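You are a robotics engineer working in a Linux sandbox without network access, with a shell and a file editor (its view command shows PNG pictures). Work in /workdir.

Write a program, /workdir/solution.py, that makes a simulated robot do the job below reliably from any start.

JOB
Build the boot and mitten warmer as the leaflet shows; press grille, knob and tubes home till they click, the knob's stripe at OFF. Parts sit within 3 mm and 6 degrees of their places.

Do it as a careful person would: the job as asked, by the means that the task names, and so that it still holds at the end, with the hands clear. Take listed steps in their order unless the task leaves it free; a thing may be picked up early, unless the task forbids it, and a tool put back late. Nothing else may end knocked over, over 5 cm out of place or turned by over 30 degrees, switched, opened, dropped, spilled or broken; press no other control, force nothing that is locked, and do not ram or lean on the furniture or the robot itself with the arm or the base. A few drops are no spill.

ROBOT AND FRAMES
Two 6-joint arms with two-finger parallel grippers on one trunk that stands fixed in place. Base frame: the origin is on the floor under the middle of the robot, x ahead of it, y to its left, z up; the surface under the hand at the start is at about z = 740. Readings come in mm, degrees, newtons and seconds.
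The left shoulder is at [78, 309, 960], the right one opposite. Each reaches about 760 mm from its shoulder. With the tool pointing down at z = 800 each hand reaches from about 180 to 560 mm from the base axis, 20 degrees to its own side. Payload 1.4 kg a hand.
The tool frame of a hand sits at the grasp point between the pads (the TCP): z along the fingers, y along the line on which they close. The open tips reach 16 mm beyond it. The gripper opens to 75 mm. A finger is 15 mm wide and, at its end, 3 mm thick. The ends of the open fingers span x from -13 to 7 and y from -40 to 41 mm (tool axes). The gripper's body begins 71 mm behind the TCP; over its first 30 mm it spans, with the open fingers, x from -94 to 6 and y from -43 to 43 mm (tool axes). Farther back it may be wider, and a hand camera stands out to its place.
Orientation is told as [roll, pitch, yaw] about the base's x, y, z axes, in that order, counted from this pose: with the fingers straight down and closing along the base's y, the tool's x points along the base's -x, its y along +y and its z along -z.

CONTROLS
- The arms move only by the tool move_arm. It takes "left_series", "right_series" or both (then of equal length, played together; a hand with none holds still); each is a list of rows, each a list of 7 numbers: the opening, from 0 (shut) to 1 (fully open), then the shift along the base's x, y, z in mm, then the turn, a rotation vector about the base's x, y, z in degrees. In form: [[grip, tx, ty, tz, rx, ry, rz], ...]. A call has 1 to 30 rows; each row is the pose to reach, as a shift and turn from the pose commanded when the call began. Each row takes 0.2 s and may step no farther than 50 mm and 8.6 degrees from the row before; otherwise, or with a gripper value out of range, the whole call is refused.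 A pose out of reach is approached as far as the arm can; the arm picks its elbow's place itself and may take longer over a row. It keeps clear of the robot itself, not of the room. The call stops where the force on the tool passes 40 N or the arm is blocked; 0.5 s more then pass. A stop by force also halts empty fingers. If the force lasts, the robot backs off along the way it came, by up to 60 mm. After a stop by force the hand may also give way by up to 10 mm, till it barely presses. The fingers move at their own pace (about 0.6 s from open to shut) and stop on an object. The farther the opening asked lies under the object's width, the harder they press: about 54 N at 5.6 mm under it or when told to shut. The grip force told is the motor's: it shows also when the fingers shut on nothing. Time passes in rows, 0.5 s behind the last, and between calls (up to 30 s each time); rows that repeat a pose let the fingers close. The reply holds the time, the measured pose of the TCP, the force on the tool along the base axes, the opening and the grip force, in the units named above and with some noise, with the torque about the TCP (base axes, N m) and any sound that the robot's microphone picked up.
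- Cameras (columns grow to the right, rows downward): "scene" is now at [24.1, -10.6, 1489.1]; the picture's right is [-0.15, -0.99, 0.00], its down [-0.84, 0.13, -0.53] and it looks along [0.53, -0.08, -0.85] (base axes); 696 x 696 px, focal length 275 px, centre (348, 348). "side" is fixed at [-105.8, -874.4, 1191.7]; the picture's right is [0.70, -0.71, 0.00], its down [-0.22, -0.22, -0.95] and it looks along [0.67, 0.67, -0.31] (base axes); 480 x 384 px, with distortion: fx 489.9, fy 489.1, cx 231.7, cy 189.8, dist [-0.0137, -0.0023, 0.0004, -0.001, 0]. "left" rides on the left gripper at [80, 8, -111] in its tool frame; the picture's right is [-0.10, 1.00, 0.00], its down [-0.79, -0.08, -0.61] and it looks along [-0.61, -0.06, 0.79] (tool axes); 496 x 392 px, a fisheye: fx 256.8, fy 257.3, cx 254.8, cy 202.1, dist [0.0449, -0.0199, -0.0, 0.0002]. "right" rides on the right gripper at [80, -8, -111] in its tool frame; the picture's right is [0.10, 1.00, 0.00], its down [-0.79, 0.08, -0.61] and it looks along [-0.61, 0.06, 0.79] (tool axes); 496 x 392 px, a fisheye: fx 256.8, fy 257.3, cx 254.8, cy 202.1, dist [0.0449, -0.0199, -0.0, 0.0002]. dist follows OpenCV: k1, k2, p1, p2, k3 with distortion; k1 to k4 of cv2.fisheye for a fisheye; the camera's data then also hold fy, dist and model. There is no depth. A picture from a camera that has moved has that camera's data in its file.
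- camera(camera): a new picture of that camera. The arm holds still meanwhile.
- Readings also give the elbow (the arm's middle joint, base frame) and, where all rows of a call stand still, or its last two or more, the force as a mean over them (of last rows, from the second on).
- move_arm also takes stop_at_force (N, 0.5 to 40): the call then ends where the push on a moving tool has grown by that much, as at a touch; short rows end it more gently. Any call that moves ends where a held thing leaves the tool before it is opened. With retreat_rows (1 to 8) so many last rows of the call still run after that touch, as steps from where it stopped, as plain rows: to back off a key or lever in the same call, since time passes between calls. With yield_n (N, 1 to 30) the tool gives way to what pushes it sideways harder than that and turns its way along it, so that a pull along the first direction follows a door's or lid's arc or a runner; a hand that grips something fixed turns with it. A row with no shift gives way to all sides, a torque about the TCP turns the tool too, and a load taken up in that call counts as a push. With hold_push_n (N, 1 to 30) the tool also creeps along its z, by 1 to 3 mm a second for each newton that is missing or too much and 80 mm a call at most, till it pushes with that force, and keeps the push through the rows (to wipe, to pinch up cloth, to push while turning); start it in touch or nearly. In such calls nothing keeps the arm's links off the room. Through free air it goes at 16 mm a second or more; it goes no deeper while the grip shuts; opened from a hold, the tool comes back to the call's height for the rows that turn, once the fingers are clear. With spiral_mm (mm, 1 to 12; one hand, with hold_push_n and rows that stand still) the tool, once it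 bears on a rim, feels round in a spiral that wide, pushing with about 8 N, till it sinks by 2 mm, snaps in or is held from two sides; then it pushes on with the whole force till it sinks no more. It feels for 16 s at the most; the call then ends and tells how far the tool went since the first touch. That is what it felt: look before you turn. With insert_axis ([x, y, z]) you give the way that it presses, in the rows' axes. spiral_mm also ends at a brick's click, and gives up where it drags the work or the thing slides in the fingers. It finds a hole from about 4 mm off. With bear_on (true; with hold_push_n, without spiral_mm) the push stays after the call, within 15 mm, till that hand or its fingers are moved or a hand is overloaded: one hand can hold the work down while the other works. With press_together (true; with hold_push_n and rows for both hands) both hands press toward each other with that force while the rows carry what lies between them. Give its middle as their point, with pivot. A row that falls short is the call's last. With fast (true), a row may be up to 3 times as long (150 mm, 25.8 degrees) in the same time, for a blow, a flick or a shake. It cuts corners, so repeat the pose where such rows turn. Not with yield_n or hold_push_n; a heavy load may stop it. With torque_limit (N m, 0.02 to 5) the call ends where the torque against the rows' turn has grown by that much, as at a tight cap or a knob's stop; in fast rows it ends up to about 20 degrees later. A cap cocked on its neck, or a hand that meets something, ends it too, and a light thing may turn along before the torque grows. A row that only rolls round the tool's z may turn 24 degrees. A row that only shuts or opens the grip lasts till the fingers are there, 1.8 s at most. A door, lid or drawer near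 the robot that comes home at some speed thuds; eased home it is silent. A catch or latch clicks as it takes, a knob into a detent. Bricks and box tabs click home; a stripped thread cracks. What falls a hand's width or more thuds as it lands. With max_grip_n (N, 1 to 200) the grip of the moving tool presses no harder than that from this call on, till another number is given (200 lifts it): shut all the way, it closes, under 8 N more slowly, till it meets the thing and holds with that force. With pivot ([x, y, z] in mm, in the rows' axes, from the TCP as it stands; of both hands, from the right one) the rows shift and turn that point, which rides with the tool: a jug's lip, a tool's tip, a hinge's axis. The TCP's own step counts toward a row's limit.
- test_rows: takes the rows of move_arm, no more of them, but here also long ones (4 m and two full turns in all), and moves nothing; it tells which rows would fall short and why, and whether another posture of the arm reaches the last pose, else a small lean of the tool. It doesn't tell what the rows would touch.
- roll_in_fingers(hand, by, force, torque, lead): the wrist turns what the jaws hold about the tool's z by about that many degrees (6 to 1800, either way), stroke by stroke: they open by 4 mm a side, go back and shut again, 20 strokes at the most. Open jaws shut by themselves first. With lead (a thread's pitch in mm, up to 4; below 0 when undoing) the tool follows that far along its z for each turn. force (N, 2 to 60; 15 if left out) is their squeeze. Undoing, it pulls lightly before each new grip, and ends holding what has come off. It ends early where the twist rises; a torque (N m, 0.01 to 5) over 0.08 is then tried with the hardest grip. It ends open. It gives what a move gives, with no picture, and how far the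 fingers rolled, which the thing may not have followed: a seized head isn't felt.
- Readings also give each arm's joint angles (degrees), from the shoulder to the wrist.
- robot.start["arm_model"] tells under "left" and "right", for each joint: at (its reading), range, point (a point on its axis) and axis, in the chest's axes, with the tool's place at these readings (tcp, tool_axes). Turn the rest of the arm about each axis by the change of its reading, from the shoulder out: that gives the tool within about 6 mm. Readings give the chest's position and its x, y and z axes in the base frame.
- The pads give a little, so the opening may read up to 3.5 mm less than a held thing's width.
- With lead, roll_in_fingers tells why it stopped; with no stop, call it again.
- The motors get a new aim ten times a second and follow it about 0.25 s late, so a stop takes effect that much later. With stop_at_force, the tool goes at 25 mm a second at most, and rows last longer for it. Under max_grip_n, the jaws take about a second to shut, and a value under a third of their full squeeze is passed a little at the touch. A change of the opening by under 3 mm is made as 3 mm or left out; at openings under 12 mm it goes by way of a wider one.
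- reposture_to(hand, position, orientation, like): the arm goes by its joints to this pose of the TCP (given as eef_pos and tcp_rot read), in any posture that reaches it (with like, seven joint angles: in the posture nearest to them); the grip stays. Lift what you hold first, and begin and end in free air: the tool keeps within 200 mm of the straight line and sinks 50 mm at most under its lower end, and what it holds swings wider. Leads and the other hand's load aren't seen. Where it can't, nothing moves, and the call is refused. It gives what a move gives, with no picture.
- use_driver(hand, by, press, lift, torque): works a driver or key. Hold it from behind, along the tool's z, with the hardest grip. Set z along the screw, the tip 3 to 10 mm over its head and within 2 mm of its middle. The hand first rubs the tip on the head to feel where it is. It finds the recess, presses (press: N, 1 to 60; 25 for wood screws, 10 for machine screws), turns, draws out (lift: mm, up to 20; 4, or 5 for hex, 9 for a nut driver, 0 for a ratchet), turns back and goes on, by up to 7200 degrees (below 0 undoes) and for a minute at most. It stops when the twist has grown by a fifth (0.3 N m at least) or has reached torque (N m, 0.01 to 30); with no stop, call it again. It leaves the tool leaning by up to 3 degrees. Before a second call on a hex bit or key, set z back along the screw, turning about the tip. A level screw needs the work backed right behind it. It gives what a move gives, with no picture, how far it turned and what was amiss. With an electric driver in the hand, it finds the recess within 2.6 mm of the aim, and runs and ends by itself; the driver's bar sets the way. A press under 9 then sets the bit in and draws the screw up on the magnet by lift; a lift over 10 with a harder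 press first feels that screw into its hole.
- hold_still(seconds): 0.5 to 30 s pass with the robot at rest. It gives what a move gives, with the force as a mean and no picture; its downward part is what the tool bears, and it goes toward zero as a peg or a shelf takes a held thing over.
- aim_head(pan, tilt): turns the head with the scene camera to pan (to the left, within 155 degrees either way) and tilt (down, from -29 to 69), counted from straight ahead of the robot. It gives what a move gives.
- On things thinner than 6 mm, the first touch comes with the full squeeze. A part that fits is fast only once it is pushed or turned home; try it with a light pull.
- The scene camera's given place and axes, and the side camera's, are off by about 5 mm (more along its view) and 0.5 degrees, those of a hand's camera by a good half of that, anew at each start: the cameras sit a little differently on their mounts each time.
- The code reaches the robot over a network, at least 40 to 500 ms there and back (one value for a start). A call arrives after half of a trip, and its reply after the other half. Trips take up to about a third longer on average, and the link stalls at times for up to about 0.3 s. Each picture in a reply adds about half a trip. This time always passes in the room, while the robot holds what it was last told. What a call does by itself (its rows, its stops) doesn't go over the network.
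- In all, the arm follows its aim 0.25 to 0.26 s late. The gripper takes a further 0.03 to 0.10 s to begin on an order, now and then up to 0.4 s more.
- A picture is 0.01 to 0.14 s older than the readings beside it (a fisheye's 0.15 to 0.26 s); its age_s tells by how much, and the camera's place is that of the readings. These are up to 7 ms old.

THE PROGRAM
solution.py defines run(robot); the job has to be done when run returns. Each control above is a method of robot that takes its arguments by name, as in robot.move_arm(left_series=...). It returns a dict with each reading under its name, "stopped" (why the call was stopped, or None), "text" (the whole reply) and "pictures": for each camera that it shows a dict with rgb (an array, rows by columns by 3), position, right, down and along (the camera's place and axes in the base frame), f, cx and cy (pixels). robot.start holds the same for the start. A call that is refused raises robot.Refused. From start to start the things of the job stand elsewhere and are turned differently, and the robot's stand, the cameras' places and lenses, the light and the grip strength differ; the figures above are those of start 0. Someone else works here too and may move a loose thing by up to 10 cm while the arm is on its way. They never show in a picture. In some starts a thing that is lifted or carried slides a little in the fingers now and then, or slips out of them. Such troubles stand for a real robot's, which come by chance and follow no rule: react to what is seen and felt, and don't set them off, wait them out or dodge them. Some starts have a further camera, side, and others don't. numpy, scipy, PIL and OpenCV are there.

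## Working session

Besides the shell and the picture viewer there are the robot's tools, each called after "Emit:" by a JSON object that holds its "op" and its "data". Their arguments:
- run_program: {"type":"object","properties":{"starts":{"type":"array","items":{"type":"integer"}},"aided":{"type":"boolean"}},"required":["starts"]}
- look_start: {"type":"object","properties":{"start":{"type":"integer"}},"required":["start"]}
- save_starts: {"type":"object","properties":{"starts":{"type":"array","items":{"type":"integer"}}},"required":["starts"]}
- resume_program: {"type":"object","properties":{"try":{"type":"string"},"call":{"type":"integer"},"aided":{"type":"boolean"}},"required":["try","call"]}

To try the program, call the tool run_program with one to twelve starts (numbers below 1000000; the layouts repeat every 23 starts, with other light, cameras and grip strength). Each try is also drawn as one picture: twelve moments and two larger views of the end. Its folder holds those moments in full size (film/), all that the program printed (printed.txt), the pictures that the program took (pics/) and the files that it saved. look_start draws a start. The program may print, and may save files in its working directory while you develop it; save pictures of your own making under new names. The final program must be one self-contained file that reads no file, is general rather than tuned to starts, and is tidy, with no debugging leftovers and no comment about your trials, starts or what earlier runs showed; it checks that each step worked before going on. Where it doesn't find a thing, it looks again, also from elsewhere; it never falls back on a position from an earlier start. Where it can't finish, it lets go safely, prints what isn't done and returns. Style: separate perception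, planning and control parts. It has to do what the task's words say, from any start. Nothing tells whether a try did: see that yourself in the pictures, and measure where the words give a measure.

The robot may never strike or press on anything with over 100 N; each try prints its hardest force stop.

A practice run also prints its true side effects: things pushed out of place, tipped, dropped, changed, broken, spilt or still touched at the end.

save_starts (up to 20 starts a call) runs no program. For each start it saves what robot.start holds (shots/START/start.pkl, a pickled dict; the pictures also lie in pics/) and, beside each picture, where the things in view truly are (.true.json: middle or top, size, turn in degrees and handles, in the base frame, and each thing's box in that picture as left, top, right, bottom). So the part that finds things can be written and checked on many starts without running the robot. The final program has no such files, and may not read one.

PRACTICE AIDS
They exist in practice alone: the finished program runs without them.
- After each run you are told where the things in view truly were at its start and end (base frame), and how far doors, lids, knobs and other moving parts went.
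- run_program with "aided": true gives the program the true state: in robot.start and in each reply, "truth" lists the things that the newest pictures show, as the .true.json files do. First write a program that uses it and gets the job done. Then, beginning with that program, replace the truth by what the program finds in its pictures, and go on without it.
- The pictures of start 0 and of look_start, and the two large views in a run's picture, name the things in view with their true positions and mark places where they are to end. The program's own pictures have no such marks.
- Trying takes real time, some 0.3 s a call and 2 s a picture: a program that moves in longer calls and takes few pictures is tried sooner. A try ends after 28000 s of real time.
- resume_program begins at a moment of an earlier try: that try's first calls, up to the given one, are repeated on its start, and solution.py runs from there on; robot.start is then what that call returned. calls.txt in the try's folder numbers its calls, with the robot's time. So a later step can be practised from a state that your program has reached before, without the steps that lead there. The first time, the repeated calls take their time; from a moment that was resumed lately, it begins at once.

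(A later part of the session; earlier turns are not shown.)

```bash
cd /workdir && cat src/f_perception.py
```

```text
# ======================================================================================
# Perception: keeping the world model up to date
# ======================================================================================

BRIGHT_INSIDE = np.ones(3)


def area_around(point, reach):
    return np.array([point[:2] - reach, point[:2] + reach]).clip(*WORK_AREA)


def shows_top(view, pose):
    """Whether a view is steep enough for reading the stripe on the knob."""
    return unit(view.eye - origin(pose)) @ pose[:3, 2] > 0.5


def read_stripe(view, pose):
    """The knob's pose turned so that its x axis runs along the stripe; None if none is seen."""
    def paleness(frames, x, y):
        points = apply(frames, np.stack(grid(x, y, KNOB.length / 2 + 0.5), -1))
        pixels = view.pixels(points)
        free = 1 - view.sample(view.hidden, pixels)
        return view.sample(view.rgb, pixels)[..., 1:].mean(-1) * free

    guesses = pose @ turn(2, np.arange(0, 360, 3) * DEG)
    profile = paleness(guesses, np.arange(5.0, 12.5), [-0.7, 0.7]).mean(1)
    usual = np.median(profile)
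    if profile.max() < 1.25 * usual + 10:
        return None
    pose = guesses[profile.argmax()]
    along, across = np.arange(4.0, 12.1), np.arange(-3.6, 3.7, 0.3)
    noise = 0.5 * view.pixel_size(origin(pose))
    for _ in range(2):
        pale = paleness(pose, along, across).reshape(len(along), -1) - usual
        pale = (pale - 0.3 * pale.max(1, keepdims=True)).clip(0) + 1e-6
        weights = np.r_[np.minimum(2 * pale.max(1) / pale.max(), 1) / noise, 1 / 0.8]
        middles = np.r_[pale @ across / pale.sum(1), 0]
        pose = pose @ turn(2, np.arctan(np.polyfit(np.r_[along, 0], middles, 1, w=weights)[0]))
    return pose


def by_its_band(view, pose):
    """The pose of a fallen cartridge, turned so that its green band is on its upper half."""
    axis, heights = pose[:3, 2], np.arange(-14, 15)
    facing = unit(np.cross(np.cross(axis, view.eye - origin(pose)), axis))
    points = origin(pose) + CARTRIDGE.radius * facing + np.outer(heights, axis)
    red, green, _ = view.sample(view.rgb, view.pixels(points)).T
    return pose if heights[(green - red).argmax()] >= 0 else pose @ turn(0, np.pi)


def leeway(shape, pose):
    """The covariance of a thing's pose as found from afar, given the ways in which it can lie."""
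    if shape is LEAFLET:
        return variances((15, 15, 1), (0, 1, 4))
    if isinstance(shape, Block):
        return carried_over(variances((20, 6, 0.7), (0, 0, 4)), pose, origin(pose))
    if np.abs(pose[2, 2]) > 0.9:
        return variances((6, 6, 1.5), (0.3, 0.3, 0))
    spin, slide = np.r_[0, 0, 0, pose[:3, 2]], np.r_[pose[:3, 2], 0, 0, 0] * 18 * (shape in TUBES)
    kept = np.eye(6) - np.outer(spin, spin)
    return kept @ variances((6, 6, 4), (5, 5, 6)) @ kept + np.outer(slide, slide)


class Perception:
    GOOD_MATCH = 0.4

    def __init__(self, robot, arms, world, calibration):
        self.robot, self.arms, self.world, self.calibration = robot, arms, world, calibration
        self.table_colours = {name: [] for name in ("scene", *MIRROR)}
        self.finger_looks = dict.fromkeys(MIRROR, 0)
        self.decoys = []            # shapes and poses that proved to be something else

    # ---- taking pictures ----

    def look(self, name):
        """A new view from a camera, calibrated on the base where that shows in it."""
        if name in MIRROR:
            self.arms[name].settle()
        picture = self.robot.camera(camera=name)["pictures"][name]
        if name == "scene":
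            told = shift(picture["position"])
            axes = np.array([picture["right"], picture["down"], picture["along"]]).T
            told[:3, :3] = Rotation.from_matrix(axes).as_matrix()
            camera = partial(self.calibration.scene_camera, told)
        else:
            arm = self.arms[name]
            self.calibration.note_posture(name, arm.q)
            camera = partial(self.calibration.hand_camera, name, arm.q, arm.play)
        view = View(picture, camera())
        if name in MIRROR and self.finger_looks[name] < 3:
            self.calibrate_on_fingers(view, camera, self.arms[name])
        self.hide_arms(view, name)
        colours = self.table_colours[name]
        seen = view.table_colour(self.world.solids())
        if seen is not None:
            colours.append(seen)
        view.balance(np.median(colours, 0) if colours else TABLE_RGB)
        view.shows_base = self.calibrate_on_base(view, camera, name)
        if view.shows_base and name in MIRROR:
            view.mark_rims(*BASE.contours(self.world.base.pose, view.eye))
        return view

    def hide_arms(self, view, name):
        for side, arm in self.arms.items():
            if side == name:
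                Fingers(arm.width).hide(view, arm.tool())
            else:
                centres, radii = self.calibration.link_balls(side, arm.q)
                view.hide_balls(centres, radii + 15)
                centres, radii = hand_balls(side, arm.width)
                view.hide_balls(apply(arm.tool(), centres), radii + 12)

    def calibrate_on_fingers(self, view, camera, arm):
        def appears(x):
            tool = self.calibration.tool(arm.side, arm.q, arm.play, x)
            return view.pose @ inverse(camera(x)) @ tool

        fit = fit_pose([view], Fingers(arm.width), arm.tool(), variances(5, 0.6),
                       reaches=(9, 6, 4, 2, 2), contrast=-BRIGHT_INSIDE)
        if fit.support > 0.6:
            self.calibration.observe(appears, fit.pose, fit.covariance + variances(0.3, 0.2))
            self.finger_looks[arm.side] += 1
            view.pose = camera()

    def calibrate_on_base(self, view, camera, name):
        """Corrects the calibration by how the base appears; tells whether it was seen."""
        def appears(x):
            return view.pose @ inverse(camera(x)) @ self.calibration.base(x)

        def fit_base():
            start = self.world.base.pose
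            doubt = self.calibration.uncertainty(appears)
            rough = np.trace(doubt[3:, 3:]) > (1.5 * DEG) ** 2 and name in MIRROR
            if rough:
                start = self.turned_to_fit(view, start, origin(self.arms[name].tool()))
            return fit_pose([view], BASE, start, 9 * doubt + variances(3, 0.5),
                            self.world.solids([self.world.base]), (7, 5, 3, 2, 2), BRIGHT_INSIDE)

        fit = None
        if self.world.base.pose is not None:
            points = BASE.outline(self.world.base.pose, view.eye)[0]
            shown = view.sees(points, self.world.solids([self.world.base])).mean()
            steepness = unit(view.eye - origin(self.world.base.pose))[2]
            if shown < 0.2 or steepness < 0.2:
                return False
            fit = fit_base()
        if fit is None or fit.support < 0.5:
            if not self.find_base(view):
                return False
            fit = fit_base()
            if fit.support < 0.5:
                return False
        covariance = fit.covariance + variances(0.1, 0.03)
        if self.calibration.surprise(appears, fit.pose, covariance) > 7:
            self.calibration.doubt_base(10, 2)
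        self.calibration.observe(appears, fit.pose, covariance)
        self.world.place_base(self.calibration.base())
        view.pose = camera()
        return True

    @staticmethod
    def turned_to_fit(view, pose, pivot):
        """The base's pose, turned about the hand until its outline lies on the white plate."""
        light = cv2.GaussianBlur(view.rgb.min(2), (0, 0), 2)
        for span, step in ((7.5, 1.5), (1.5, 0.5)):
            angles = np.arange(-span, span + 0.1, step) * DEG
            turns = twist(np.stack(grid(0, 0, 0, angles, angles, angles), -1))
            poses = shift(pivot) @ turns @ shift(-pivot) @ pose
            outwards = 3 * np.cross(BASE.directions, UP)
            inner, outer = (view.pixels(apply(poses, (BASE.points + way)[::3]))
                            for way in (-outwards, outwards))
            free = (1 - view.sample(view.hidden, inner)) * (1 - view.sample(view.hidden, outer))
            steps = np.clip(view.sample(light, inner) - view.sample(light, outer), -40, 40)
            pose = poses[(steps * free).sum(1).argmax()]
        return pose

    def find_base(self, view):
        last = self.world.base.pose
        area = WORK_AREA if last is None else area_around(origin(last), 130)
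        stances = BASE.stances()
        if last is not None:
            stances = stances[np.abs(wrap(heading_of(stances) - heading_of(last))) < 60 * DEG]
        score, pose = search(view, BASE, stances, self.world.spots(area, 8), view.hidden, 8)
        if score < self.GOOD_MATCH:
            return False
        fit = fit_pose([view], BASE, pose, variances((10, 10, 0), (0, 0, 5)),
                       reaches=(8, 5, 3, 2, 2), contrast=BRIGHT_INSIDE)
        if fit.support < 0.45:
            return False
        self.calibration.move_base(BASE.on_table(fit.pose))
        if last is not None:
            self.calibration.doubt_base(15, 3)
        self.world.place_base(self.calibration.base())
        return True

    # ---- loose things ----

    def find_table(self, view):
        x, y = np.meshgrid(*(np.arange(a, b, 5) for a, b in WORK_AREA.T))
        spots = np.stack([x, y, np.full(x.shape, TABLE_HEIGHT)], -1)
        wood = view.sample(view.likeness("table") * (1 - view.hidden), view.pixels(spots))
        wood = cv2.morphologyEx(np.uint8(wood > 0.6), cv2.MORPH_OPEN, np.ones((7, 7)))
        _, labels, stats, _ = cv2.connectedComponentsWithStats(wood)
        large = 1 + np.flatnonzero(stats[1:, cv2.CC_STAT_AREA] > 1000)
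        points = np.float32(spots[np.isin(labels, large)][:, :2])
        if len(points):
            self.world.table_edge = cv2.approxPolyDP(cv2.convexHull(points), 6, True)[:, 0]

    def claimed(self, view, thing, on_base=False):
        """An image that marks what is hidden or is known to show something else.

        For a thing on the base, the top of that is left free but for its holes.
        """
        base, blocked = self.world.base, np.zeros_like(view.hidden)
        if on_base:
            view.cover(blocked, apply(base.pose, filled(BASE.hulls[0])), 1)
            view.cover(blocked, apply(base.pose, BASE.points), -1)
            for hole in BASE.points[BASE.outer_count:].reshape(-1, 40, 3):
                view.cover(blocked, apply(base.pose, hole), 1)
        others = [(other.shape, other.pose)
                  for other in self.world.known([thing, base] if on_base else [thing])
                  if isinstance(thing.shape, Block) or other.shape not in (TUBE_BOARD, NOZZLE_RACK)]
        decoys = [decoy for decoy in self.decoys if decoy[0] is thing.shape and thing.pose is None]
        for shape, pose in others + decoys:
            for hull in shape.hulls:
                view.cover(blocked, apply(pose, hull if len(hull) > 8 else filled(hull)), 1)
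        return np.maximum(blocked, view.hidden)

    def is_there(self, view, thing):
        """Whether a thing still is where it is believed to be; None if the view cannot tell."""
        shifts = np.stack(grid(np.arange(-8, 9, 2.0), np.arange(-8, 9, 2.0), 0), -1)
        if view.sees(origin(thing.pose)[None] + thing.shape.seeds).mean() < 0.5:
            return None
        on_base = isinstance(thing.shape, Kind) and self.world.over_base([origin(thing.pose)])[0]
        blocked = self.claimed(view, thing, on_base)
        scores, shown = match(view, thing.shape, thing.pose, shifts, blocked, 1)
        if shown[len(shown) // 2] < 0.6:
            return True if scores.max() > self.GOOD_MATCH else None
        return bool(scores.max() > 0.25)

    def best_match(self, view, thing, area, fallen):
        """The best score and pose for a thing in an area; fallen, it may also be on the base."""
        shape = thing.shape
        step = 8 if not isinstance(shape, Kind) else 4 if shape in TUBES else 2.5
        spots = self.world.spots(area, step, 8)
        if view.fisheye is not None:
            spots = spots[np.linalg.norm(spots + TABLE_HEIGHT * UP - view.eye, axis=1) < 480]
        blocked = self.claimed(view, thing)
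        searches = [(shape.stances(), spots, blocked, 0.0)]
        if fallen and isinstance(shape, Kind):
            spots = self.world.raised(spots)
            searches.append((shape.fallen_stances(), spots, blocked, 0.03))
            spots, blocked = spots[self.world.over_base(spots)], self.claimed(view, thing, True)
            handicap = 0.3 if shape.colour == "grey" else 0.1
            searches += [(shape.stances(), spots, blocked, handicap),
                         (shape.fallen_stances(), spots, blocked, handicap + 0.03)]
        best = (0.0, None)
        for stances, spots, blocked, handicap in searches:
            if len(stances) and len(spots):
                score, pose = search(view, shape, stances, spots, blocked, step)
                best = (score - handicap, pose) if score - handicap > best[0] else best
        return best

    def find(self, view, thing, area, fallen=False):
        """Searches an area for a thing, also for it fallen over; tells whether it was found."""
        shape = thing.shape
        score, pose = self.best_match(view, thing, area, fallen)
        if score < (0.25 if isinstance(shape, Block) else self.GOOD_MATCH):
            return False
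        doubt, solids = leeway(shape, pose), self.world.solids([thing])
        if isinstance(shape, Block):
            pose = fit_widely([view], shape, pose, doubt, solids).pose
        elif view.fisheye is None:
            level = np.diag([1, 1, 0.3, 0.3, 0.3, 1] if isinstance(shape, Kind) else np.ones(6))
            pose = fit_pose([view], shape, pose, level @ doubt @ level, solids, (3, 2, 2)).pose
        turned = read_stripe(view, pose) if shape is KNOB else None
        thing.rest_at(pose if turned is None else turned)
        thing.foot_odds = 0.0
        return True

    def take_stock(self, view, fallen=False):
        """Checks the loose things that a view shows, and searches it for moved and lost ones."""
        order = (LEAFLET, IMPELLER, KNOB, MITTEN, BOOT, GRILLE, SHORT_TUBE, LONG_TUBE, CARTRIDGE,
                 NOZZLE_RACK, TUBE_BOARD)
        things = self.world.fixtures + self.world.loose()
        things.sort(key=lambda thing: order.index(thing.shape))
        from_afar = view.fisheye is None
        moved = {thing: thing.pose for thing in things if thing.pose is not None
                 and (from_afar or np.linalg.norm(origin(thing.pose) - view.eye) < 380)
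                 and self.is_there(view, thing) is False}
        for thing in moved:
            thing.pose = None
        for thing in things:
            if thing in moved:
                if not self.find(view, thing, area_around(origin(moved[thing]), 130), True):
                    thing.pose = moved[thing]
            elif thing.pose is None and (from_afar or isinstance(thing.shape, Kind)):
                nearby = thing.last_place is not None and self.find(
                    view, thing, area_around(thing.last_place, 150), True)
                if not nearby:
                    self.find(view, thing, WORK_AREA, fallen)
        if from_afar:
            self.tell_boards_apart()

    def tell_boards_apart(self):
        """The two boards look alike from afar; the tubes' one is the one nearer to them."""
        boards = [thing for thing in self.world.fixtures if thing.shape is not LEAFLET]
        tubes = [origin(part.pose) for part in self.world.loose()
                 if part.shape in TUBES and part.pose is not None]
        if len(tubes) == 4 and all(board.pose is not None for board in boards):
            boards.sort(key=lambda board: np.linalg.norm(origin(board.pose) - np.mean(tubes, 0)))
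            for board, shape in zip(boards, (TUBE_BOARD, NOZZLE_RACK)):
                board.pose, board.shape = shape.on_table(board.pose), shape

    def measure(self, view, thing):
        """Measures a loose thing from close by; tells whether it is there, None if hidden."""
        solids, wide = self.world.solids([thing]), leeway(thing.shape, thing.pose)
        if view.trace(thing.shape, thing.pose, solids)[3] < 0.3:
            return None
        lying = abs(thing.pose[2, 2]) < 0.5
        if thing.doubt is None:
            fit = fit_widely([view], thing.shape, thing.pose, wide, solids)
        else:
            fit = fit_near_or_far(view, thing.shape, thing.pose, thing.doubt, wide, solids)
        if lying and thing.shape in NOZZLES:
            end_for_end = fit.pose @ shift(0, 0, 2 * thing.shape.holds.mean()) @ turn(0, np.pi)
            fit = max(fit, fit_widely([view], thing.shape, end_for_end, wide, solids),
                      key=lambda option: option.support)
        if fit.support < 0.45:
            return False
        if isinstance(thing.shape, Block):
            thing.pose = thing.shape.on_table(fit.pose)
            return True
        if lying and thing.shape in TUBES:
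            expected, doubt = self.world.resting(thing.shape, fit.pose)
            rested = fit_pose([view], thing.shape, fit.pose, doubt, solids, (3, 2, 2),
                              expected=expected)
            fit = rested if rested.support > fit.support - 0.1 else fit
        pose = spun_like(fit.pose, thing.pose)
        if lying and thing.shape is CARTRIDGE:
            pose = by_its_band(view, pose)
        if thing.shape is KNOB and shows_top(view, pose):
            pose = read_stripe(view, pose)
            if pose is None:
                return False
        thing.pose = pose
        thing.doubt = 4 * fit.covariance + variances(1.5 * view.pixel_size(origin(pose)), 0.4)
        return True

    def study(self, view, part):
        """Measures a part, searching the view if it has moved, and then the things next to it."""
        self.take_stock(view)
        if not self.measure(view, part):
            believed, gone = part.pose, self.is_there(view, part) is False
            part.lose()
            if not (self.find(view, part, area_around(part.last_place, 130), True)
                    and self.measure(view, part)):
                if gone:
                    self.decoys.append((part.shape, believed))
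                part.pose = None if gone else believed
                return False
        for thing in self.world.loose() + self.world.fixtures:
            if thing is not part and thing.pose is not None and thing.shape is not LEAFLET:
                if min(solid.distance(origin(part.pose)) for solid in thing.solids()) < 110:
                    self.measure(view, thing)
        return True

    # ---- parts in the hand and on the base ----

    def measure_held(self, view, part, tool, grasps):
        """The tool's pose in the frame of the part that it holds, found near one of some
        earlier ones; None if the part is not seen."""
        def fit_near(pose):
            near, far = (carried_over(variances((mm, 0.6, mm), (0.7, degrees, 0.7)),
                                      tool @ shift(PINCH), origin(pose))
                         for mm, degrees in ((1.3, 1.5), (6, 7)))
            return fit_near_or_far(view, part.shape, pose, near, far), pose

        fit, pose = max(map(fit_near, tool @ inverse(np.array(grasps))), key=lambda f: f[0].support)
        if fit.support < 0.45:
            return None
        pose = spun_like(fit.pose, pose)
        turned = read_stripe(view, pose) if part.shape is KNOB and shows_top(view, pose) else None
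        if turned is not None and turned[:3, 0] @ pose[:3, 0] > 0.9:
            pose = turned
        return inverse(pose) @ tool

    def measure_seated(self, view, part):
        """Measures a built-in part; tells whether it is in its seat, None if the view cannot."""
        goal = spun_like(self.world.goal(part.seat), part.pose)
        solids = self.world.solids([part])
        lean = 2.5 if part.shape in TUBES and not part.clicked else 0.5
        prior = carried_over(variances((0.6, 0.6, 0.3 if part.clicked else 1.0), (lean, lean, 0)),
                             goal @ shift(0, 0, -part.shape.length / 2), origin(goal))
        fit = fit_pose([view], part.shape, goal, prior, solids, (5, 3, 2, 2))
        if fit.visible < 0.2:
            return None
        _, pixels, normals, _ = view.trace(part.shape, fit.pose, solids)
        colour = view.likeness(SHADES.get(part.shape.colour, part.shape.colour))
        if (fit.support < 0.4 or view.sample(colour, pixels - 3 * normals).mean() < 0.5
                or difference(goal, fit.pose)[2] > 3.5):
            return False
        if part.shape in TUBES:
            part.pose = spun_like(fit.pose, part.pose)
        if part.shape is KNOB:
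            top = apply(goal, 11 * spokes(16) + KNOB.length / 2 * UP)
            in_view = shows_top(view, goal) and view.sees(top, solids).all()
            turned = read_stripe(view, fit.pose) if in_view else None
            if turned is None:
                return None
            part.pose = spun_like(goal, turned)
        return True

    def find_stuck(self, view, part, seat):
        """Looks for a part that has stuck on its way into a seat; tells whether it is there."""
        pose = shift(0, 0, seat.depth / 2) @ self.world.goal(seat)
        fit = fit_widely([view], part.shape, pose, variances((1.5, 1.5, seat.depth / 2), (3, 3, 0)),
                         self.world.solids([part]))
        part.rest_at(spun_like(fit.pose, pose))
        return fit.support > 0.6
```

```bash
cd /workdir && awk -v a=392 -v b=402 '{n=substr($0,2,3)+0; if(n>=a&&n<=b)print}' runs/037_start319/log.txt | cut -c1-200 | head -50; grep -n "SCRAMBLED\|AFRESH\|find:" runs/037_start319/log.txt | cut -c1-160
```

```text
[392   850]   look: left base True sup 0.99 vis 0.48 moved 1.4mm 0.1d surprise 1.5 
[392   850]   measure_held: sup 0.88 vis 0.45 moved 1.2mm 0.9d at [-15.4   0.4  26.2] ax 42.9 -0.3 ERR [-0.9 -0.4  1.8] tilt est 1 true 0 
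[394   856]   steer: aim [ 0. -0.] F 3.0 h -1.0 circ 0 -> [ -2.   -2.  -10.5] w 30.8 
[395   859]   steer: aim [-2. -2.] F 3.9 h -20.0 circ 0 -> [ -1.   -1.9 -16.9] w 30.8 
[395   859]   seek: True 
[396   863]   TEXT move_arm None snap
[396   863]   steer: aim [-1.  -1.9] F 21.0 h -16.9 circ 0 -> [ -0.6  -1.8 -18. ] w 30.5 
[396   863]   press_home: press: True 
[398   866]   let_go:  
[400   867]   look: left base True sup 0.88 vis 0.49 moved 1.6mm 0.3d surprise 1.7 
[400   867]   measure_seated: short tube True sup 0.89 vis 0.64 moved 0.3mm 0.1d lean 0.1 ERR [0.  0.1 0.3] tilt est 0 true 0 
[400   867] supply ======== short tube (real 1129s, 86 pics)
[400   867]  next_move: None 
[400   867] Setback: no place to look from.
[400   867] clear_hands 
[401   869] supply ======== short tube (real 1131s, 86 pics)
[401   869]  next_move: None 
[401   869] Setback: no place to look from.
[401   869] clear_hands 
[401   869] supply ======== short tube (real 1131s, 86 pics)
[401   869]  next_move: None 
[401   869] Setback: no place to look from.
[401   869] clear_hands 
[401   869] supply ======== short tube (real 1131s, 86 pics)
[401   869]  next_move: None 
[401   869] Setback: no place to look from.
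[401   869] clear_hands 
[401   869] supply ======== short tube (real 1132s, 86 pics)
[401   869]  next_move: None 
[401   869] Setback: no place to look from.
[401   869] clear_hands 
[401   869] supply ======== short tube (real 1132s, 86 pics)
[401   869]  next_move: None 
[401   869] Setback: no place to look from.
[401   869] clear_hands 
[401   869] supply ======== short tube (real 1132s, 86 pics)
[401   869]  next_move: None 
[401   869] Setback: no place to look from.
[401   869] clear_hands 
[401   869] supply ======== short tube (real 1132s, 86 pics)
[401   869]  next_move: None 
[401   869] Setback: no place to look from.
[401   869] clear_hands 
[401   869] supply ======== short tube (real 1132s, 86 pics)
[401   869]  next_move: None 
[401   869] Setback: no place to look from.
[401   869] clear_hands 
[401   869] supply ======== short tube (real 1132s, 86 pics)
[401   869]  next_move: None 
[401   869] Setback: no place to look from.
30:[ 56   126] SCRAMBLED cartridge [414.5 227.7 760. ] lean 0
46:[ 79   173] SCRAMBLED boot nozzle [467.3 -80.1 774.3] lean 0
63:[100   218] SCRAMBLED grille [353.   88.9 750.5] lean 0
79:[122   265] SCRAMBLED mitten nozzle [ 347.5 -329.2  779. ] lean 0
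96:[143   312] SCRAMBLED short tube [594.6 541.9 785.8] lean 90
117:[167   360] SCRAMBLED long tube [644.5 407.4 791.8] lean 90
136:[180   396] AFRESH
139:[181   396]  find: leaflet [802.4  73.9 870.3] lean 30  
140:[181   396]  find: impeller [638.2 269.6 753. ] lean 0 ERR [ 0.9  1.1 -0. ] tilt est 0 true 0 
141:[181   396]  find: knob [ 394.4 -269.7  749.5] lean 0 ERR [0.2 0.3 0.5] tilt est 0 true 0 yaw err 1.4 
142:[181   396]  find: mitten nozzle [ 383.6 -348.6  779. ] lean 0 ERR [-0.5  0.3 -0. ] tilt est 0 true 0 
143:[181   396]  find: mitten nozzle [ 348.1 -328.3  779. ] lean 0 ERR [ 0.  -0.4 -0. ] tilt est 0 true 0 
144:[181   396]  find: boot nozzle [ 735.  -203.5  774.3] lean 0 ERR [0.7 0.1 0.3] tilt est 0 true 0 
145:[181   396]  find: boot nozzle [467.7 -80.8 774.3] lean 0 ERR [ 1.1 -0.7  0.3] tilt est 0 true 0 
146:[181   396]  find: grille [350.4  88.6 750.5] lean 0 ERR [-0.5 -0.5  0.5] tilt est 0 true 0 
147:[181   396]  find: short tube [600.4 551.4 757.9] lean 90 ERR [ 0.6 -1.2  1.9] tilt est 90 true 90 
148:[181   396]  find: short tube [ 985.8 -442.2  757.7] lean 91 ERR [ 307.9 -831.     1.7] tilt est 89 true 90 
149:[181   396]  find: long tube [643.6 406.2 758. ] lean 91 ERR [  4.1   2.7 -29. ] tilt est 89 true 90 
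150:[181   396]  find: long tube [650.5 463.3 757.8] lean 90 ERR [-2.1 -1.2  1.8] tilt est 90 true 90 
151:[181   396]  find: cartridge [374.2 209.8 760. ] lean 0 ERR [ 0.1 -0.2 -0. ] tilt est 0 true 0 
152:[181   396]  find: cartridge [413.  223.5 760. ] lean 0 ERR [-5.1 -2.5  0. ] tilt est 0 true 0 
153:[181   396]  find: rack [ 554.5 -217.3  758. ] lean 0  
154:[181   396]  find: board [544.4 472.8 752.1] lean 0  
```

```bash
cd /workdir && grep -n "SCRAMBLED\|AFRESH\|find:\|Setback\|trouble" runs/037_start327/log.txt | cut -c1-160 | head -60; grep -n "SCRAMBLED\|AFRESH\|Setback\|trouble\|thud" runs/037_start326/log.txt | cut -c1-160 | head -40;  grep -n "SCRAMBLED\|AFRESH\|Setback\|trouble\|thud" runs/037_start316/log.txt | cut -c1-160 | head -14
```

```text
25:[ 39    79] SCRAMBLED cartridge [ 620.3 -242.3  760. ] lean 0
41:[ 60   116] SCRAMBLED boot nozzle [428.7 188.  774.3] lean 0
64:[ 97   187] SCRAMBLED grille [359.4  -2.7 750.5] lean 0
81:[118   227] SCRAMBLED boot nozzle [ 483.5 -278.   774.3] lean 0
96:[140   268] SCRAMBLED long tube [660.9 383.  785.8] lean 90
98:[143   271] find: long tube [746.  467.7 757.8] lean 90 ERR [-5.9  4.3  1.8] tilt est 90 true 90 
115:[164   313] SCRAMBLED long tube [605.2 302.3 785.8] lean 90
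117:[167   318] find: short tube [705.4 217.3 757.8] lean 90 ERR [-7.4 65.9  1.8] tilt est 90 true 90 
118:[167   318] find: long tube [725.9 271.8 757.8] lean 90 ERR [15.1 32.4  1.8] tilt est 90 true 90 
136:[189   360] SCRAMBLED short tube [620.3 270.4 770.8] lean 90
143:[194   374] AFRESH
146:[195   374]  find: leaflet [807.6  40.8 870. ] lean 30  
147:[195   374]  find: impeller [375.3  62.  753. ] lean 0 ERR [0.4 0.8 0. ] tilt est 0 true 0 
148:[195   374]  find: knob [ 515.4 -518.3  749.5] lean 0 ERR [-0.7 -0.2  0.5] tilt est 0 true 0 yaw err -79.9 
149:[195   374]  find: mitten nozzle [ 429.5 -543.3  779. ] lean 0 ERR [-0.6 -0.3 -0. ] tilt est 0 true 0 
150:[195   374]  find: mitten nozzle [ 414.2 -152.   779. ] lean 0 ERR [ 0.5 -0.1  0. ] tilt est 0 true 0 
151:[195   374]  find: boot nozzle [429.5 189.4 774.3] lean 0 ERR [0.4 0.4 0.3] tilt est 0 true 0 
152:[195   374]  find: boot nozzle [ 484.2 -277.4  774.3] lean 0 ERR [ 0.6 -0.4  0.3] tilt est 0 true 0 
153:[195   374]  find: grille [359.3  -2.7 750.5] lean 0 ERR [-0.5  0.2  0.5] tilt est 0 true 0 
154:[195   374]  find: short tube [627.3 271.5 757.5] lean 85 ERR [ 4.1  0.7 -4.5] tilt est 85 true 81 
155:[195   374]  find: short tube [713.6 136.5 758. ] lean 90 ERR [  0.5 -14.2   2. ] tilt est 90 true 90 
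156:[195   374]  find: long tube [708.7 237.4 757.9] lean 90 ERR [-2.5 -1.3  1.9] tilt est 90 true 90 
157:[195   374]  find: long tube [749.9 460.5 757.6] lean 90 ERR [-2.5 -2.1  1.6] tilt est 90 true 90 
158:[195   374]  find: cartridge [ 431.6 -435.7  760. ] lean 0 ERR [-0.7  0.2 -0. ] tilt est 0 true 0 
159:[195   374]  find: cartridge [ 615.5 -243.   760. ] lean 0 ERR [-2.   0.2 -0. ] tilt est 0 true 0 
160:[195   374]  find: rack [ 561.1 -328.1  758.1] lean 0  
161:[195   374]  find: board [552.5 291.8 752.1] lean 0  
433:[498   958]  find: board False  
488:[557  1099] Setback: the fingers did not close on the long tube.
493:[562  1115]  find: long tube [792.8 464.7 757.8] lean 90 ERR [-4.  -0.6  1.8] tilt est 90 true 90 
502:[565  1119] Setback: the long tube cannot be reached.
509:[568  1121] Setback: the long tube cannot be reached.
516:[571  1124] Setback: the long tube cannot be reached.
523:[574  1126] Setback: the long tube cannot be reached.
530:[577  1128] Setback: the long tube cannot be reached.
537:[580  1131] Setback: the long tube cannot be reached.
544:[583  1133] Setback: the long tube cannot be reached.
551:[586  1136] Setback: the long tube cannot be reached.
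558:[589  1138] Setback: the long tube cannot be reached.
565:[592  1140] Setback: the long tube cannot be reached.
572:[595  1142] Setback: the long tube cannot be reached.
579:[598  1145] Setback: the long tube cannot be reached.
586:[601  1147] Setback: the long tube cannot be reached.
593:[604  1149] Setback: the long tube cannot be reached.
600:[607  1152] Setback: the long tube cannot be reached.
607:[610  1154] Setback: the long tube cannot be reached.
614:[613  1156] Setback: the long tube cannot be reached.
621:[616  1158] Setback: the long tube cannot be reached.
628:[619  1161] Setback: the long tube cannot be reached.
24:[ 41    96] SCRAMBLED grille [551.5 228.2 750.5] lean 0
47:[ 78   170] SCRAMBLED mitten nozzle [ 557.6 -346.3  779. ] lean 0
63:[ 98   206] SCRAMBLED cartridge [ 598.9 -319.6  760. ] lean 0
79:[120   243] SCRAMBLED impeller [409.6 431.6 753. ] lean 0
96:[141   283] SCRAMBLED short tube [635.4 259.3 757.8] lean 90
117:[165   324] SCRAMBLED long tube [632.6 281.7 791.8] lean 90
139:[188   369] SCRAMBLED long tube [405.  312.6 791.8] lean 90
147:[193   379] AFRESH
363:[416   844]   TEXT move_arm None thud
503:[558  1112] Setback: the long tube is not where it was.
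516:[564  1122] Setback: the long tube is not where it was.
529:[569  1130] Setback: the long tube is not where it was.
597:[614  1230] Setback: the long tube is not where it was.
631:[635  1268] Setback: the long tube is not as expected.
659:[655  1305] Setback: the long tube is not as expected.
688:[675  1366] Setback: the long tube is not as expected.
704:[686  1407] Setback: the long tube is not where it was.
772:[729  1508] Setback: the long tube is not where it was.
807:[752  1578] Setback: the long tube is not as expected.
831:[769  1633] Setback: the long tube is not where it was.
863:[792  1702] Setback: the long tube is not as expected.
882:[806  1755] Setback: the long tube is not as expected.
892:[813  1801] Setback: the long tube is not as expected.
902:[821  1852] Setback: the long tube lies otherwise than planned.
912:[828  1901] Setback: the long tube is not as expected.
921:[836  1954] Setback: the long tube is not as expected.
930:[844  2011] Setback: the long tube is not as expected.
940:[853  2075] Setback: the long tube lies otherwise than planned.
953:[865  2158] Setback: the long tube is not as expected.
28:[ 39    88] SCRAMBLED boot nozzle [ 440.7 -401.8  774.3] lean 0
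44:[ 59   131] SCRAMBLED knob [ 489.4 -179.8  749.5] lean 0
59:[ 79   170] SCRAMBLED boot nozzle [462.3 -51.9 774.3] lean 0
75:[100   216] SCRAMBLED cartridge [616.9 -97.3 760. ] lean 0
97:[138   293] SCRAMBLED long tube [508.9 557.7 770.8] lean 90
119:[161   339] SCRAMBLED long tube [473.8 523.2 791.8] lean 90
140:[184   384] SCRAMBLED short tube [584.5 496.3 785.8] lean 90
146:[189   394] AFRESH
338:[383   812] Setback: the short tube cannot be reached.
342:[383   812] Setback: no place to look from.
346:[383   812] Setback: no place to look from.
350:[383   812] Setback: no place to look from.
354:[383   812] Setback: no place to look from.
358:[383   812] Setback: no place to look from.
```

```bash
cd /workdir && cat dev/dry.py; ls dev; ls shots | head -50
```

```text
"""planning-only dry run on recombined layouts: python dry.py first last"""
from util import *
import core,traceback
LAY=[truth(i) for i in range(23)]
def stand(L):
    r=[t for t in L if t['name']=='nozzle rack'][0]['centre']
    return np.array([round(r[0]/50)*50,round((r[1]+20)/50)*50+300,0.])
GOOD=[L for L in LAY if any(t['name']=='tube board' for t in L) and sum('air tube' in t['name'] for t in L)==4]
def gap(s,T,placed):
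    if isinstance(s,Kind): c,r=s.balls()
    else: c,r=np.stack(grid(np.linspace(-1,1,21)*s.half[0],np.linspace(-1,1,11)*s.half[1],-5),-1),0
    return clearance(apply(T,c),r,[x for s2,T2 in placed for x in s2.solids(T2)],99.) if placed else 99
def layout(seed):
    R=np.random.default_rng(seed)
    st=np.array([R.choice([450,500,550,600],p=[.15,.3,.4,.15]),R.choice([-100,-50,0,50,100]),0.])
    leaf=shift(st+[R.uniform(230,310),R.uniform(-130,130),0])@LEAFLET.stances()[R.integers(10,21)]
    for _ in range(200):
        B=GOOD[R.integers(len(GOOD))];D=shift(st-stand(B)+np.r_[R.uniform(-20,20,2),0])
        placed=[(LEAFLET,leaf)]+[(s,D@T) for s,T in (tshape(t) for t in B if t['name'] in SH) if s in TUBES or s is TUBE_BOARD]
        placed.append((NOZZLE_RACK,shift(st+[0,-320,NOZZLE_RACK.top])@turn(2,-np.pi/2)))
        T=shift(st+[-30+np.clip(R.normal(0,45),-110,95),R.uniform(-45,45),795])@turn(2,R.uniform(0,2*np.pi) if R.random()<.6 else -np.pi/2)
        if gap(BASE,T,placed)>6: break
    placed.append((BASE,T))
    for s in (IMPELLER,GRILLE,KNOB,CARTRIDGE,CARTRIDGE,MITTEN,MITTEN,BOOT,BOOT):
        while 1:
            L=LAY[R.integers(23)];c=[t for t in L if SH.get(t['name']) is s]
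            if not c: continue
            p=np.array(c[R.integers(len(c))]['centre'])+st-stand(L)+R.normal(0,18,3)
            T=shift(p[0],p[1],0)@s.standing()@turn(2,R.uniform(0,7))
            if gap(s,T,placed)>12 and p[0]>st[0]-215 and abs(p[1]-st[1])<570: break
        placed.append((s,T))
    return st,placed
class Robot:
    class Refused(Exception): pass
    start=None
class V: shows_base=True
class Eyes:
    def __init__(s,b): s.b=b
    def look(s,n): return V
    def study(s,v,p): return True
    def find_table(s,v): pass
    def take_stock(s,v,f=0): pass
    def measure(s,v,p): return True
    def measure_held(s,*a): return None
    def measure_seated(s,v,p):
        if p.shape is KNOB: p.pose=s.b.world.goal(p.seat)
        return True
def read(s,r): s.q=PARKED.copy();s.width=75.
def send(s,postures,opening=None):
    P=np.array(postures);Q=np.clip(drawn_in(P,JOINT_LOW[2]),JOINT_LOW,JOINT_HIGH)
    d=np.abs(difference(forward(s.side,P),forward(s.side,Q))[:,:3]).max()
    if d>3: NOTE.append(f'clipped {d:.0f}')
    s.q=s.command=Q[-1]
    if opening is not None: s.opening=opening;s.width=opening if opening else TARGET[0].shape.width
Arm.read,Arm.send=read,send;Arm.settle=lambda s:None;Arm.resync=lambda s:None
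Arm.pushing=lambda s,f,p:np.zeros(6)
TARGET=[None];NOTE=[];_grip=Builder.grip
def grip(s,arm,part,sure=True): TARGET[0]=part;_grip(s,arm,part,sure)
Builder.grip=grip
def seek(s,aside): s.steer(aside,[(-s.depth,0,2)],dither=0);return True
Insertion.seek=Insertion.mount=seek
Insertion.press=lambda s:s.arm.sounds.append(('snap',s.arm.q))
core.foot_evidence=lambda v,t,p:RND.choice([-1,1])*10 if not any(x.pose is p and x.foot_odds>0 for x in B.world.parts) else 10
_route=PathPlanner.route
def route(s,side,a,b,o,load=None):
    r=_route(s,side,a,b,o,load)
    if r and r[1].min()<-2: NOTE.append(f'gap {r[1].min():.0f}@{r[1].argmin()}/{len(r[1])}{load[0].shape.name[:3] if load else ""}')
    return r
PathPlanner.route=route
_carry=Builder.carry
def carry(s,m): LINE.append(f"{m.part.shape.name[:3]}{m.side[0].upper()}{'' if m.sure else '*'}{m.cost:.0f}{'' if m.seat else ','}");MOVES.append(m);_carry(s,m)
Builder.carry=carry
_sv=PathPlanner.side_view
def sv(s,*a):
    r=_sv(s,*a)
    if r is None: NOTE.append('no side view')
    return r
PathPlanner.side_view=sv
core.print=lambda t:NOTE.append(t[9:-1])
def dry(seed):
    global B,RND,LINE,MOVES
    RND=np.random.default_rng(seed);NOTE.clear();LINE=[];MOVES=[]
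    st,placed=layout(seed);B=b=Builder(Robot());b.eyes=Eyes(b);w=b.world;b.calibrated={'left','right'}
    for s,T in placed: [x for x in [w.base]+w.fixtures+w.parts if x.shape is s and x.pose is None][0].pose=T
    w.table_edge=st[:2]+np.array([[-250,-600],[350,-600],[350,600],[-250,600.]]);b.calibration.move_base(w.base.pose)
    t=time.process_time()
    try: b.build();b.finish()
    except Exception: NOTE.append(traceback.format_exc())
    import collections
    N=[k if n==1 else f'{k} x{n}' for k,n in collections.Counter(NOTE).items()]
    print(seed,'FAIL '+str(b.undone()[0]) if b.undone() else 'ok',f"base {origin(w.base.pose)[:2].round()} {heading_of(w.base.pose)/DEG:.0f} moves {len(LINE)} cpu {time.process_time()-t:.0f}",' '.join(l for l,m in zip(LINE,MOVES) if m.cost>14 or not m.sure),N or '',flush=True)
if __name__=='__main__':
    for seed in (range(int(sys.argv[1]),int(sys.argv[2])) if sys.argv[1]!='-' else map(int,sys.argv[2:])): dry(seed)
__pycache__
basefit.py
chk.py
col.py
core.py
core_old.py
crop.py
dchain.py
dl.py
drift.py
drop.py
dry.py
dtop.py
dwhy.py
e1.py
e2.py
e30.py
e31.py
e40.py
e41.py
e42.py
e43.py
e44.py
ed.py
errmodel.py
exp1.py
exp2.py
exp3.py
exp4.py
exp4lib.py
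exp5.py
far.py
full.py
good019.py
harness.py
hf.py
ins.py
k1.py
k2.py
k3.py
k4.py
k5.py
k6.py
k7.py
kin.py
lid.py
mid.py
miss.py
mix.py
ms.py
ob.py
p.py
pb.py
pb2.py
pc.py
pic.py
pr.py
rb.py
rb2.py
reach.py
redo.py
rid.py
s.py
scr.py
sh.py
sheet.py
smoke.py
solution_036.py
src_024
src_030
src_034
src_036
sv.py
t.py
t1.py
t2.py
t3.py
t4.py
tb.py
tb2.py
tb3.py
tb4.py
tb5.py
tb6.py
tb7.py
tb8.py
tn.py
top.py
tr.py
track.py
tset.py
util.py
vis.py
why.py
x1.py
x2.py
x3.py
x4.py
x5.py
x6.py
x7.py
x8.py
z.py
0
1
10
11
12
13
14
15
16
17
18
19
2
20
21
22
3
4
5
6
7
8
9
```

```bash
cd /workdir && cat src/h_control.py
```

```text
# ======================================================================================
# Control of one arm
# ======================================================================================

class Blocked(Exception):
    """An arm could not make a move."""


class Arm:
    """Moves one hand.  Poses are true ones, except for `command`, which is as the motors see it."""

    ROWS_A_CALL = 30
    DITHER = np.array([1, 1, -1, 1, 1, 1]) * 0.5 * DEG      # shakes the joints free of friction

    def __init__(self, robot, side, calibration):
        self.robot, self.side, self.calibration = robot, side, calibration
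        self.q, self.play, self.bias = None, np.zeros(6), np.zeros(6)
        self.width, self.overstretched = None, False
        self.sounds = []            # of latches, each with the posture in which it was heard
        self.read(robot.start)
        self.command = self.q.copy()
        self.opening = self.width

    def read(self, reply):
        pose = shift(reply[self.side + "_eef_pos"])
        pose[:3, :3] = Rotation.from_euler("xyz", reply[self.side + "_tcp_rot"], True).as_matrix()
        q = solve_joints(self.side, pose @ POINTING_DOWN)
        if self.q is not None:
            self.play = np.clip(self.play + (q - self.q) / (0.15 * DEG), -1, 1)
        self.q, self.width = q, reply[self.side + "_width"]
        self.overstretched = reply[self.side + "_joint angles"][3] < 20
        self.sounds += [(sound, q) for sound in re.findall("snap|pop", reply.get("heard") or "")]

    def listen(self):
        """The sounds since the last time, each with the place of the hand."""
        sounds, self.sounds = self.sounds, []
        return [(sound, origin(self.calibration.tool(self.side, q))) for sound, q in sounds]

    def tool(self):
        return self.calibration.tool(self.side, self.q - FLEX * (self.command - self.q), self.play)

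    def joints_for(self, pose):
        return self.calibration.joints(self.side, pose, self.play)

    def send(self, postures, opening=None):
        """Commands some postures, one a row."""
        postures = np.clip(drawn_in(np.array(postures), JOINT_LOW[2]), JOINT_LOW, JOINT_HIGH)
        self.opening = self.opening if opening is None else opening
        rows, last = [], self.command
        for q in postures:
            step = difference(forward(self.side, last), forward(self.side, q))
            far, turned = np.linalg.norm(step.reshape(2, 3), axis=1)
            count = int(max(far / 46, turned / (8 * DEG))) + 1
            rows += list(np.linspace(last, q, count + 1)[1:])
            last = q
        for k in range(0, len(rows), self.ROWS_A_CALL):
            q = np.array(rows[k:k + self.ROWS_A_CALL])
            steps = difference(forward(self.side, self.command), forward(self.side, q))
            grip = np.full(len(q), np.clip(self.opening / FULL_OPENING, 0, 1))
            series = np.c_[grip, steps[:, :3], steps[:, 3:] / DEG].tolist()
            reply = self.robot.move_arm(**{self.side + "_series": series})
            self.command = q[-1]
            self.read(reply)
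            if reply["stopped"] or "out of reach" in reply["text"] or self.overstretched:
                self.resync()
                raise Blocked(reply["stopped"] or "a pose is out of reach")

    def resync(self):
        """Makes the robot's commanded pose, which a stop leaves unknown, the present one.

        An elbow that is straight, or has snapped through, is bent and raised on that occasion.
        """
        self.command = self.q
        if self.overstretched:
            self.command = drawn_in(self.q, 75 * DEG) + np.array([0, -14, 0, 14, 0, 0]) * DEG
        self.bias = np.zeros(6)
        pose = forward(self.side, self.command)
        turns = Rotation.from_matrix((pose @ inverse(POINTING_DOWN))[:3, :3]).as_euler("xyz", True)
        with suppress(self.robot.Refused):
            self.read(self.robot.reposture_to(hand=self.side, position=origin(pose).tolist(),
                                              orientation=turns.tolist(),
                                              like=np.insert(self.command / DEG, 2, 0).tolist()))

    def settle(self):
        """Waits until the arm is at rest even in a picture, which lags behind the readings."""
        self.read(self.robot.hold_still(seconds=0.5))

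    def set_opening(self, opening):
        self.send([self.command], opening)

    def follow(self, postures, gaps, opening=None):
        """Goes along a planned way, the slower the nearer it comes to things."""
        tools = forward(self.side, postures)
        steps = difference(tools[:-1], tools[1:])
        far = np.linalg.norm(steps[:, :3], axis=1)
        turned = np.linalg.norm(steps[:, 3:], axis=1)
        pace = np.clip(0.9 * np.minimum(gaps[:-1], gaps[1:]), 12, 44)
        time = np.r_[0, np.cumsum(np.maximum(far / pace, turned / (pace / 44 * 7.8 * DEG)) + 1e-6)]
        moments = np.linspace(0, time[-1], int(time[-1]) + 2)[1:]
        self.bias = np.zeros(6)
        self.send(np.stack([np.interp(moments, time, joint) for joint in postures.T], -1), opening)
        if np.abs(difference(tools[-1], forward(self.side, self.q))[:3]).max() > 25:
            self.resync()
            raise Blocked("the arm fell short of its way")

    def pushing(self, force, point):
        """By how much the command must lead the joints for a point of the tool to exert a force."""
        point = apply(self.tool(), [point])[0]
        return joint_torques(self.side, self.q, force, point) * (1 + FLEX) / STIFFNESS

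    def steer(self, stages, point=PINCH, dither=1.0, circling=0.0):
        """Goes straight through stages: a pose, a downward force at a point, a number of rows.

        With `circling`, a level force of that size goes round and round meanwhile.
        """
        pose, postures = self.tool(), []
        lead = self.command - self.joints_for(pose)
        for next_pose, force, rows in stages:
            shares = np.arange(1, rows + 1) / rows
            next_lead = self.pushing(-force * UP, point) + self.bias
            postures += list(self.joints_for(between(pose, next_pose, shares))
                             + lead + shares[:, None] * (next_lead - lead))
            pose, lead = next_pose, next_lead
        row = np.arange(len(postures))
        fading = np.clip(row[::-1] / 3, 0, 1)[:, None]
        sideways = np.array([self.pushing(np.eye(3)[k], point) for k in (0, 1)])
        round_about = np.c_[np.cos(row * np.pi / 3), np.sin(row * np.pi / 3)] @ sideways
        shaking = (-1.0) ** row[:, None] * self.DITHER
        self.send(postures + fading * (dither * shaking + circling * round_about))

    def hover(self, pose, rows=3):
        """Goes to a pose in free air, and learns by how much the joints fall short there."""
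        self.steer([(pose, 0, rows), (pose, 0, 5)])
        self.bias = self.bias + 0.6 * np.clip(self.joints_for(pose) - self.q, -DEG, DEG)

    def relax(self):
        """Takes all force off whatever the hand holds or touches."""
        self.steer([(self.tool(), 0, 5)], dither=0.6)

    def rise(self, by, along=None):
        """Goes up as far as the joints allow, by default along the pads."""
        tool = self.tool()
        heights = np.linspace(by, 0, 11)
        poses = shift(heights[:, None] * (rising(tool) if along is None else along)) @ tool
        margins = joint_margin(self.joints_for(poses))
        k = np.argmax(margins >= min(margins[-1], 0))
        self.steer([(poses[k], 0, int(heights[k] / 8) + 1)], dither=0)


class Insertion:
    """Feels a held part into its seat.  Offsets are those of its foot from the seat's mouth."""

    HOVER = 7.0
    TOUCH = 3.0                     # N
    RUBS = (1.1, 1.6, 2.2)
    PRESSES = (21.0, 27.0)

    def __init__(self, arm, grasp, goal, seat):
        to_foot = shift(0, 0, -seat.kind.length / 2)
        self.arm, self.goal, self.depth = arm, goal, seat.depth
        self.at_mouth = shift(0, 0, seat.depth) @ goal @ grasp
        self.foot = origin(inverse(grasp) @ to_foot)
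        self.mouth = apply(self.at_mouth, [self.foot])[0]
        self.tolerance = min(0.45 * seat.depth, 8)

    def tool_at(self, aside, height):
        return shift(*aside[:2], height) @ self.at_mouth

    def offset(self):
        return apply(self.arm.tool(), [self.foot])[0] - self.mouth

    def steer(self, aside, stages, **options):
        stages = [(self.tool_at(aside, height), force, rows) for height, force, rows in stages]
        self.arm.steer(stages, self.foot, **options)
        return self.offset()[2]

    def is_in(self, by=None):
        offset = self.offset()
        return -offset[2] > (by or self.depth - self.tolerance) and np.linalg.norm(offset[:2]) < 14

    def seek(self, aside):
        """Sets the part down and rubs it round until it drops in; tells whether it did."""
        self.arm.hover(self.tool_at(aside, self.HOVER))
        rim = 0.0
        height = self.steer(aside, [(-1, 0, 6), (-1, self.TOUCH, 5)])
        for force in (*self.RUBS, None):
            if height < rim - 2.5:
                height = rim = self.sink(-self.depth, 1.3 * self.TOUCH)
            if self.is_in() or force is None or np.linalg.norm(self.offset()[:2] - aside[:2]) > 7:
                break
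            rim = height if abs(height - rim) > 2.5 else rim
            height = self.steer(aside, [(rim - 1, self.TOUCH, 14)], dither=0, circling=force)
        return self.is_in()

    def mount(self, aside):
        """Lowers a nozzle into its tube; tells whether it has entered.

        A small sideways push unlatches a tube, so the nozzle is neither rubbed round nor
        pushed to the bottom, but is left to sink the rest of the way by its weight.
        """
        self.arm.hover(self.tool_at(aside, self.HOVER))
        self.steer(aside, [(-4.5, 0, 6), (-4.5, 0, 5)])
        self.sink(4.5 - self.depth, 0)
        return self.is_in(5.5)

    def sink(self, floor, force):
        """Lowers the part from where it has got to."""
        aside = self.offset()
        rows = int(np.clip((aside[2] - floor) / 2, 1, 8))
        return self.steer(aside, [(floor, 0, rows), (floor, force, 7)])

    def withdraw(self):
        here = self.offset()
        self.steer(here, [(here[2], 0, 3), (max(here[2], 0) + SEAT_RISE, 0, 4)], dither=0.5)

    def press(self):
        """Presses and eases off, and again harder if the part has not snapped in."""
        here = self.offset()
        for force in self.PRESSES:
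            stages = [(here[2], force, 7), (here[2], force, 3), (here[2], 0, 8)]
            try:
                self.steer(here, stages, dither=0.6)
            except Blocked:
                self.steer(here, [(here[2], 0, 5)], dither=0.6)
            if self.arm.sounds and self.arm.sounds[-1][0] == "snap":
                break

    def resists_pull(self):
        here = self.offset()
        lifted = self.steer(here, [(here[2], -4, 3), (here[2], -4, 5)]) - here[2]
        self.steer(here, [(here[2], 0, 4), (here[2], self.TOUCH, 3), (here[2], 0, 3)])
        return lifted < 2.5
```

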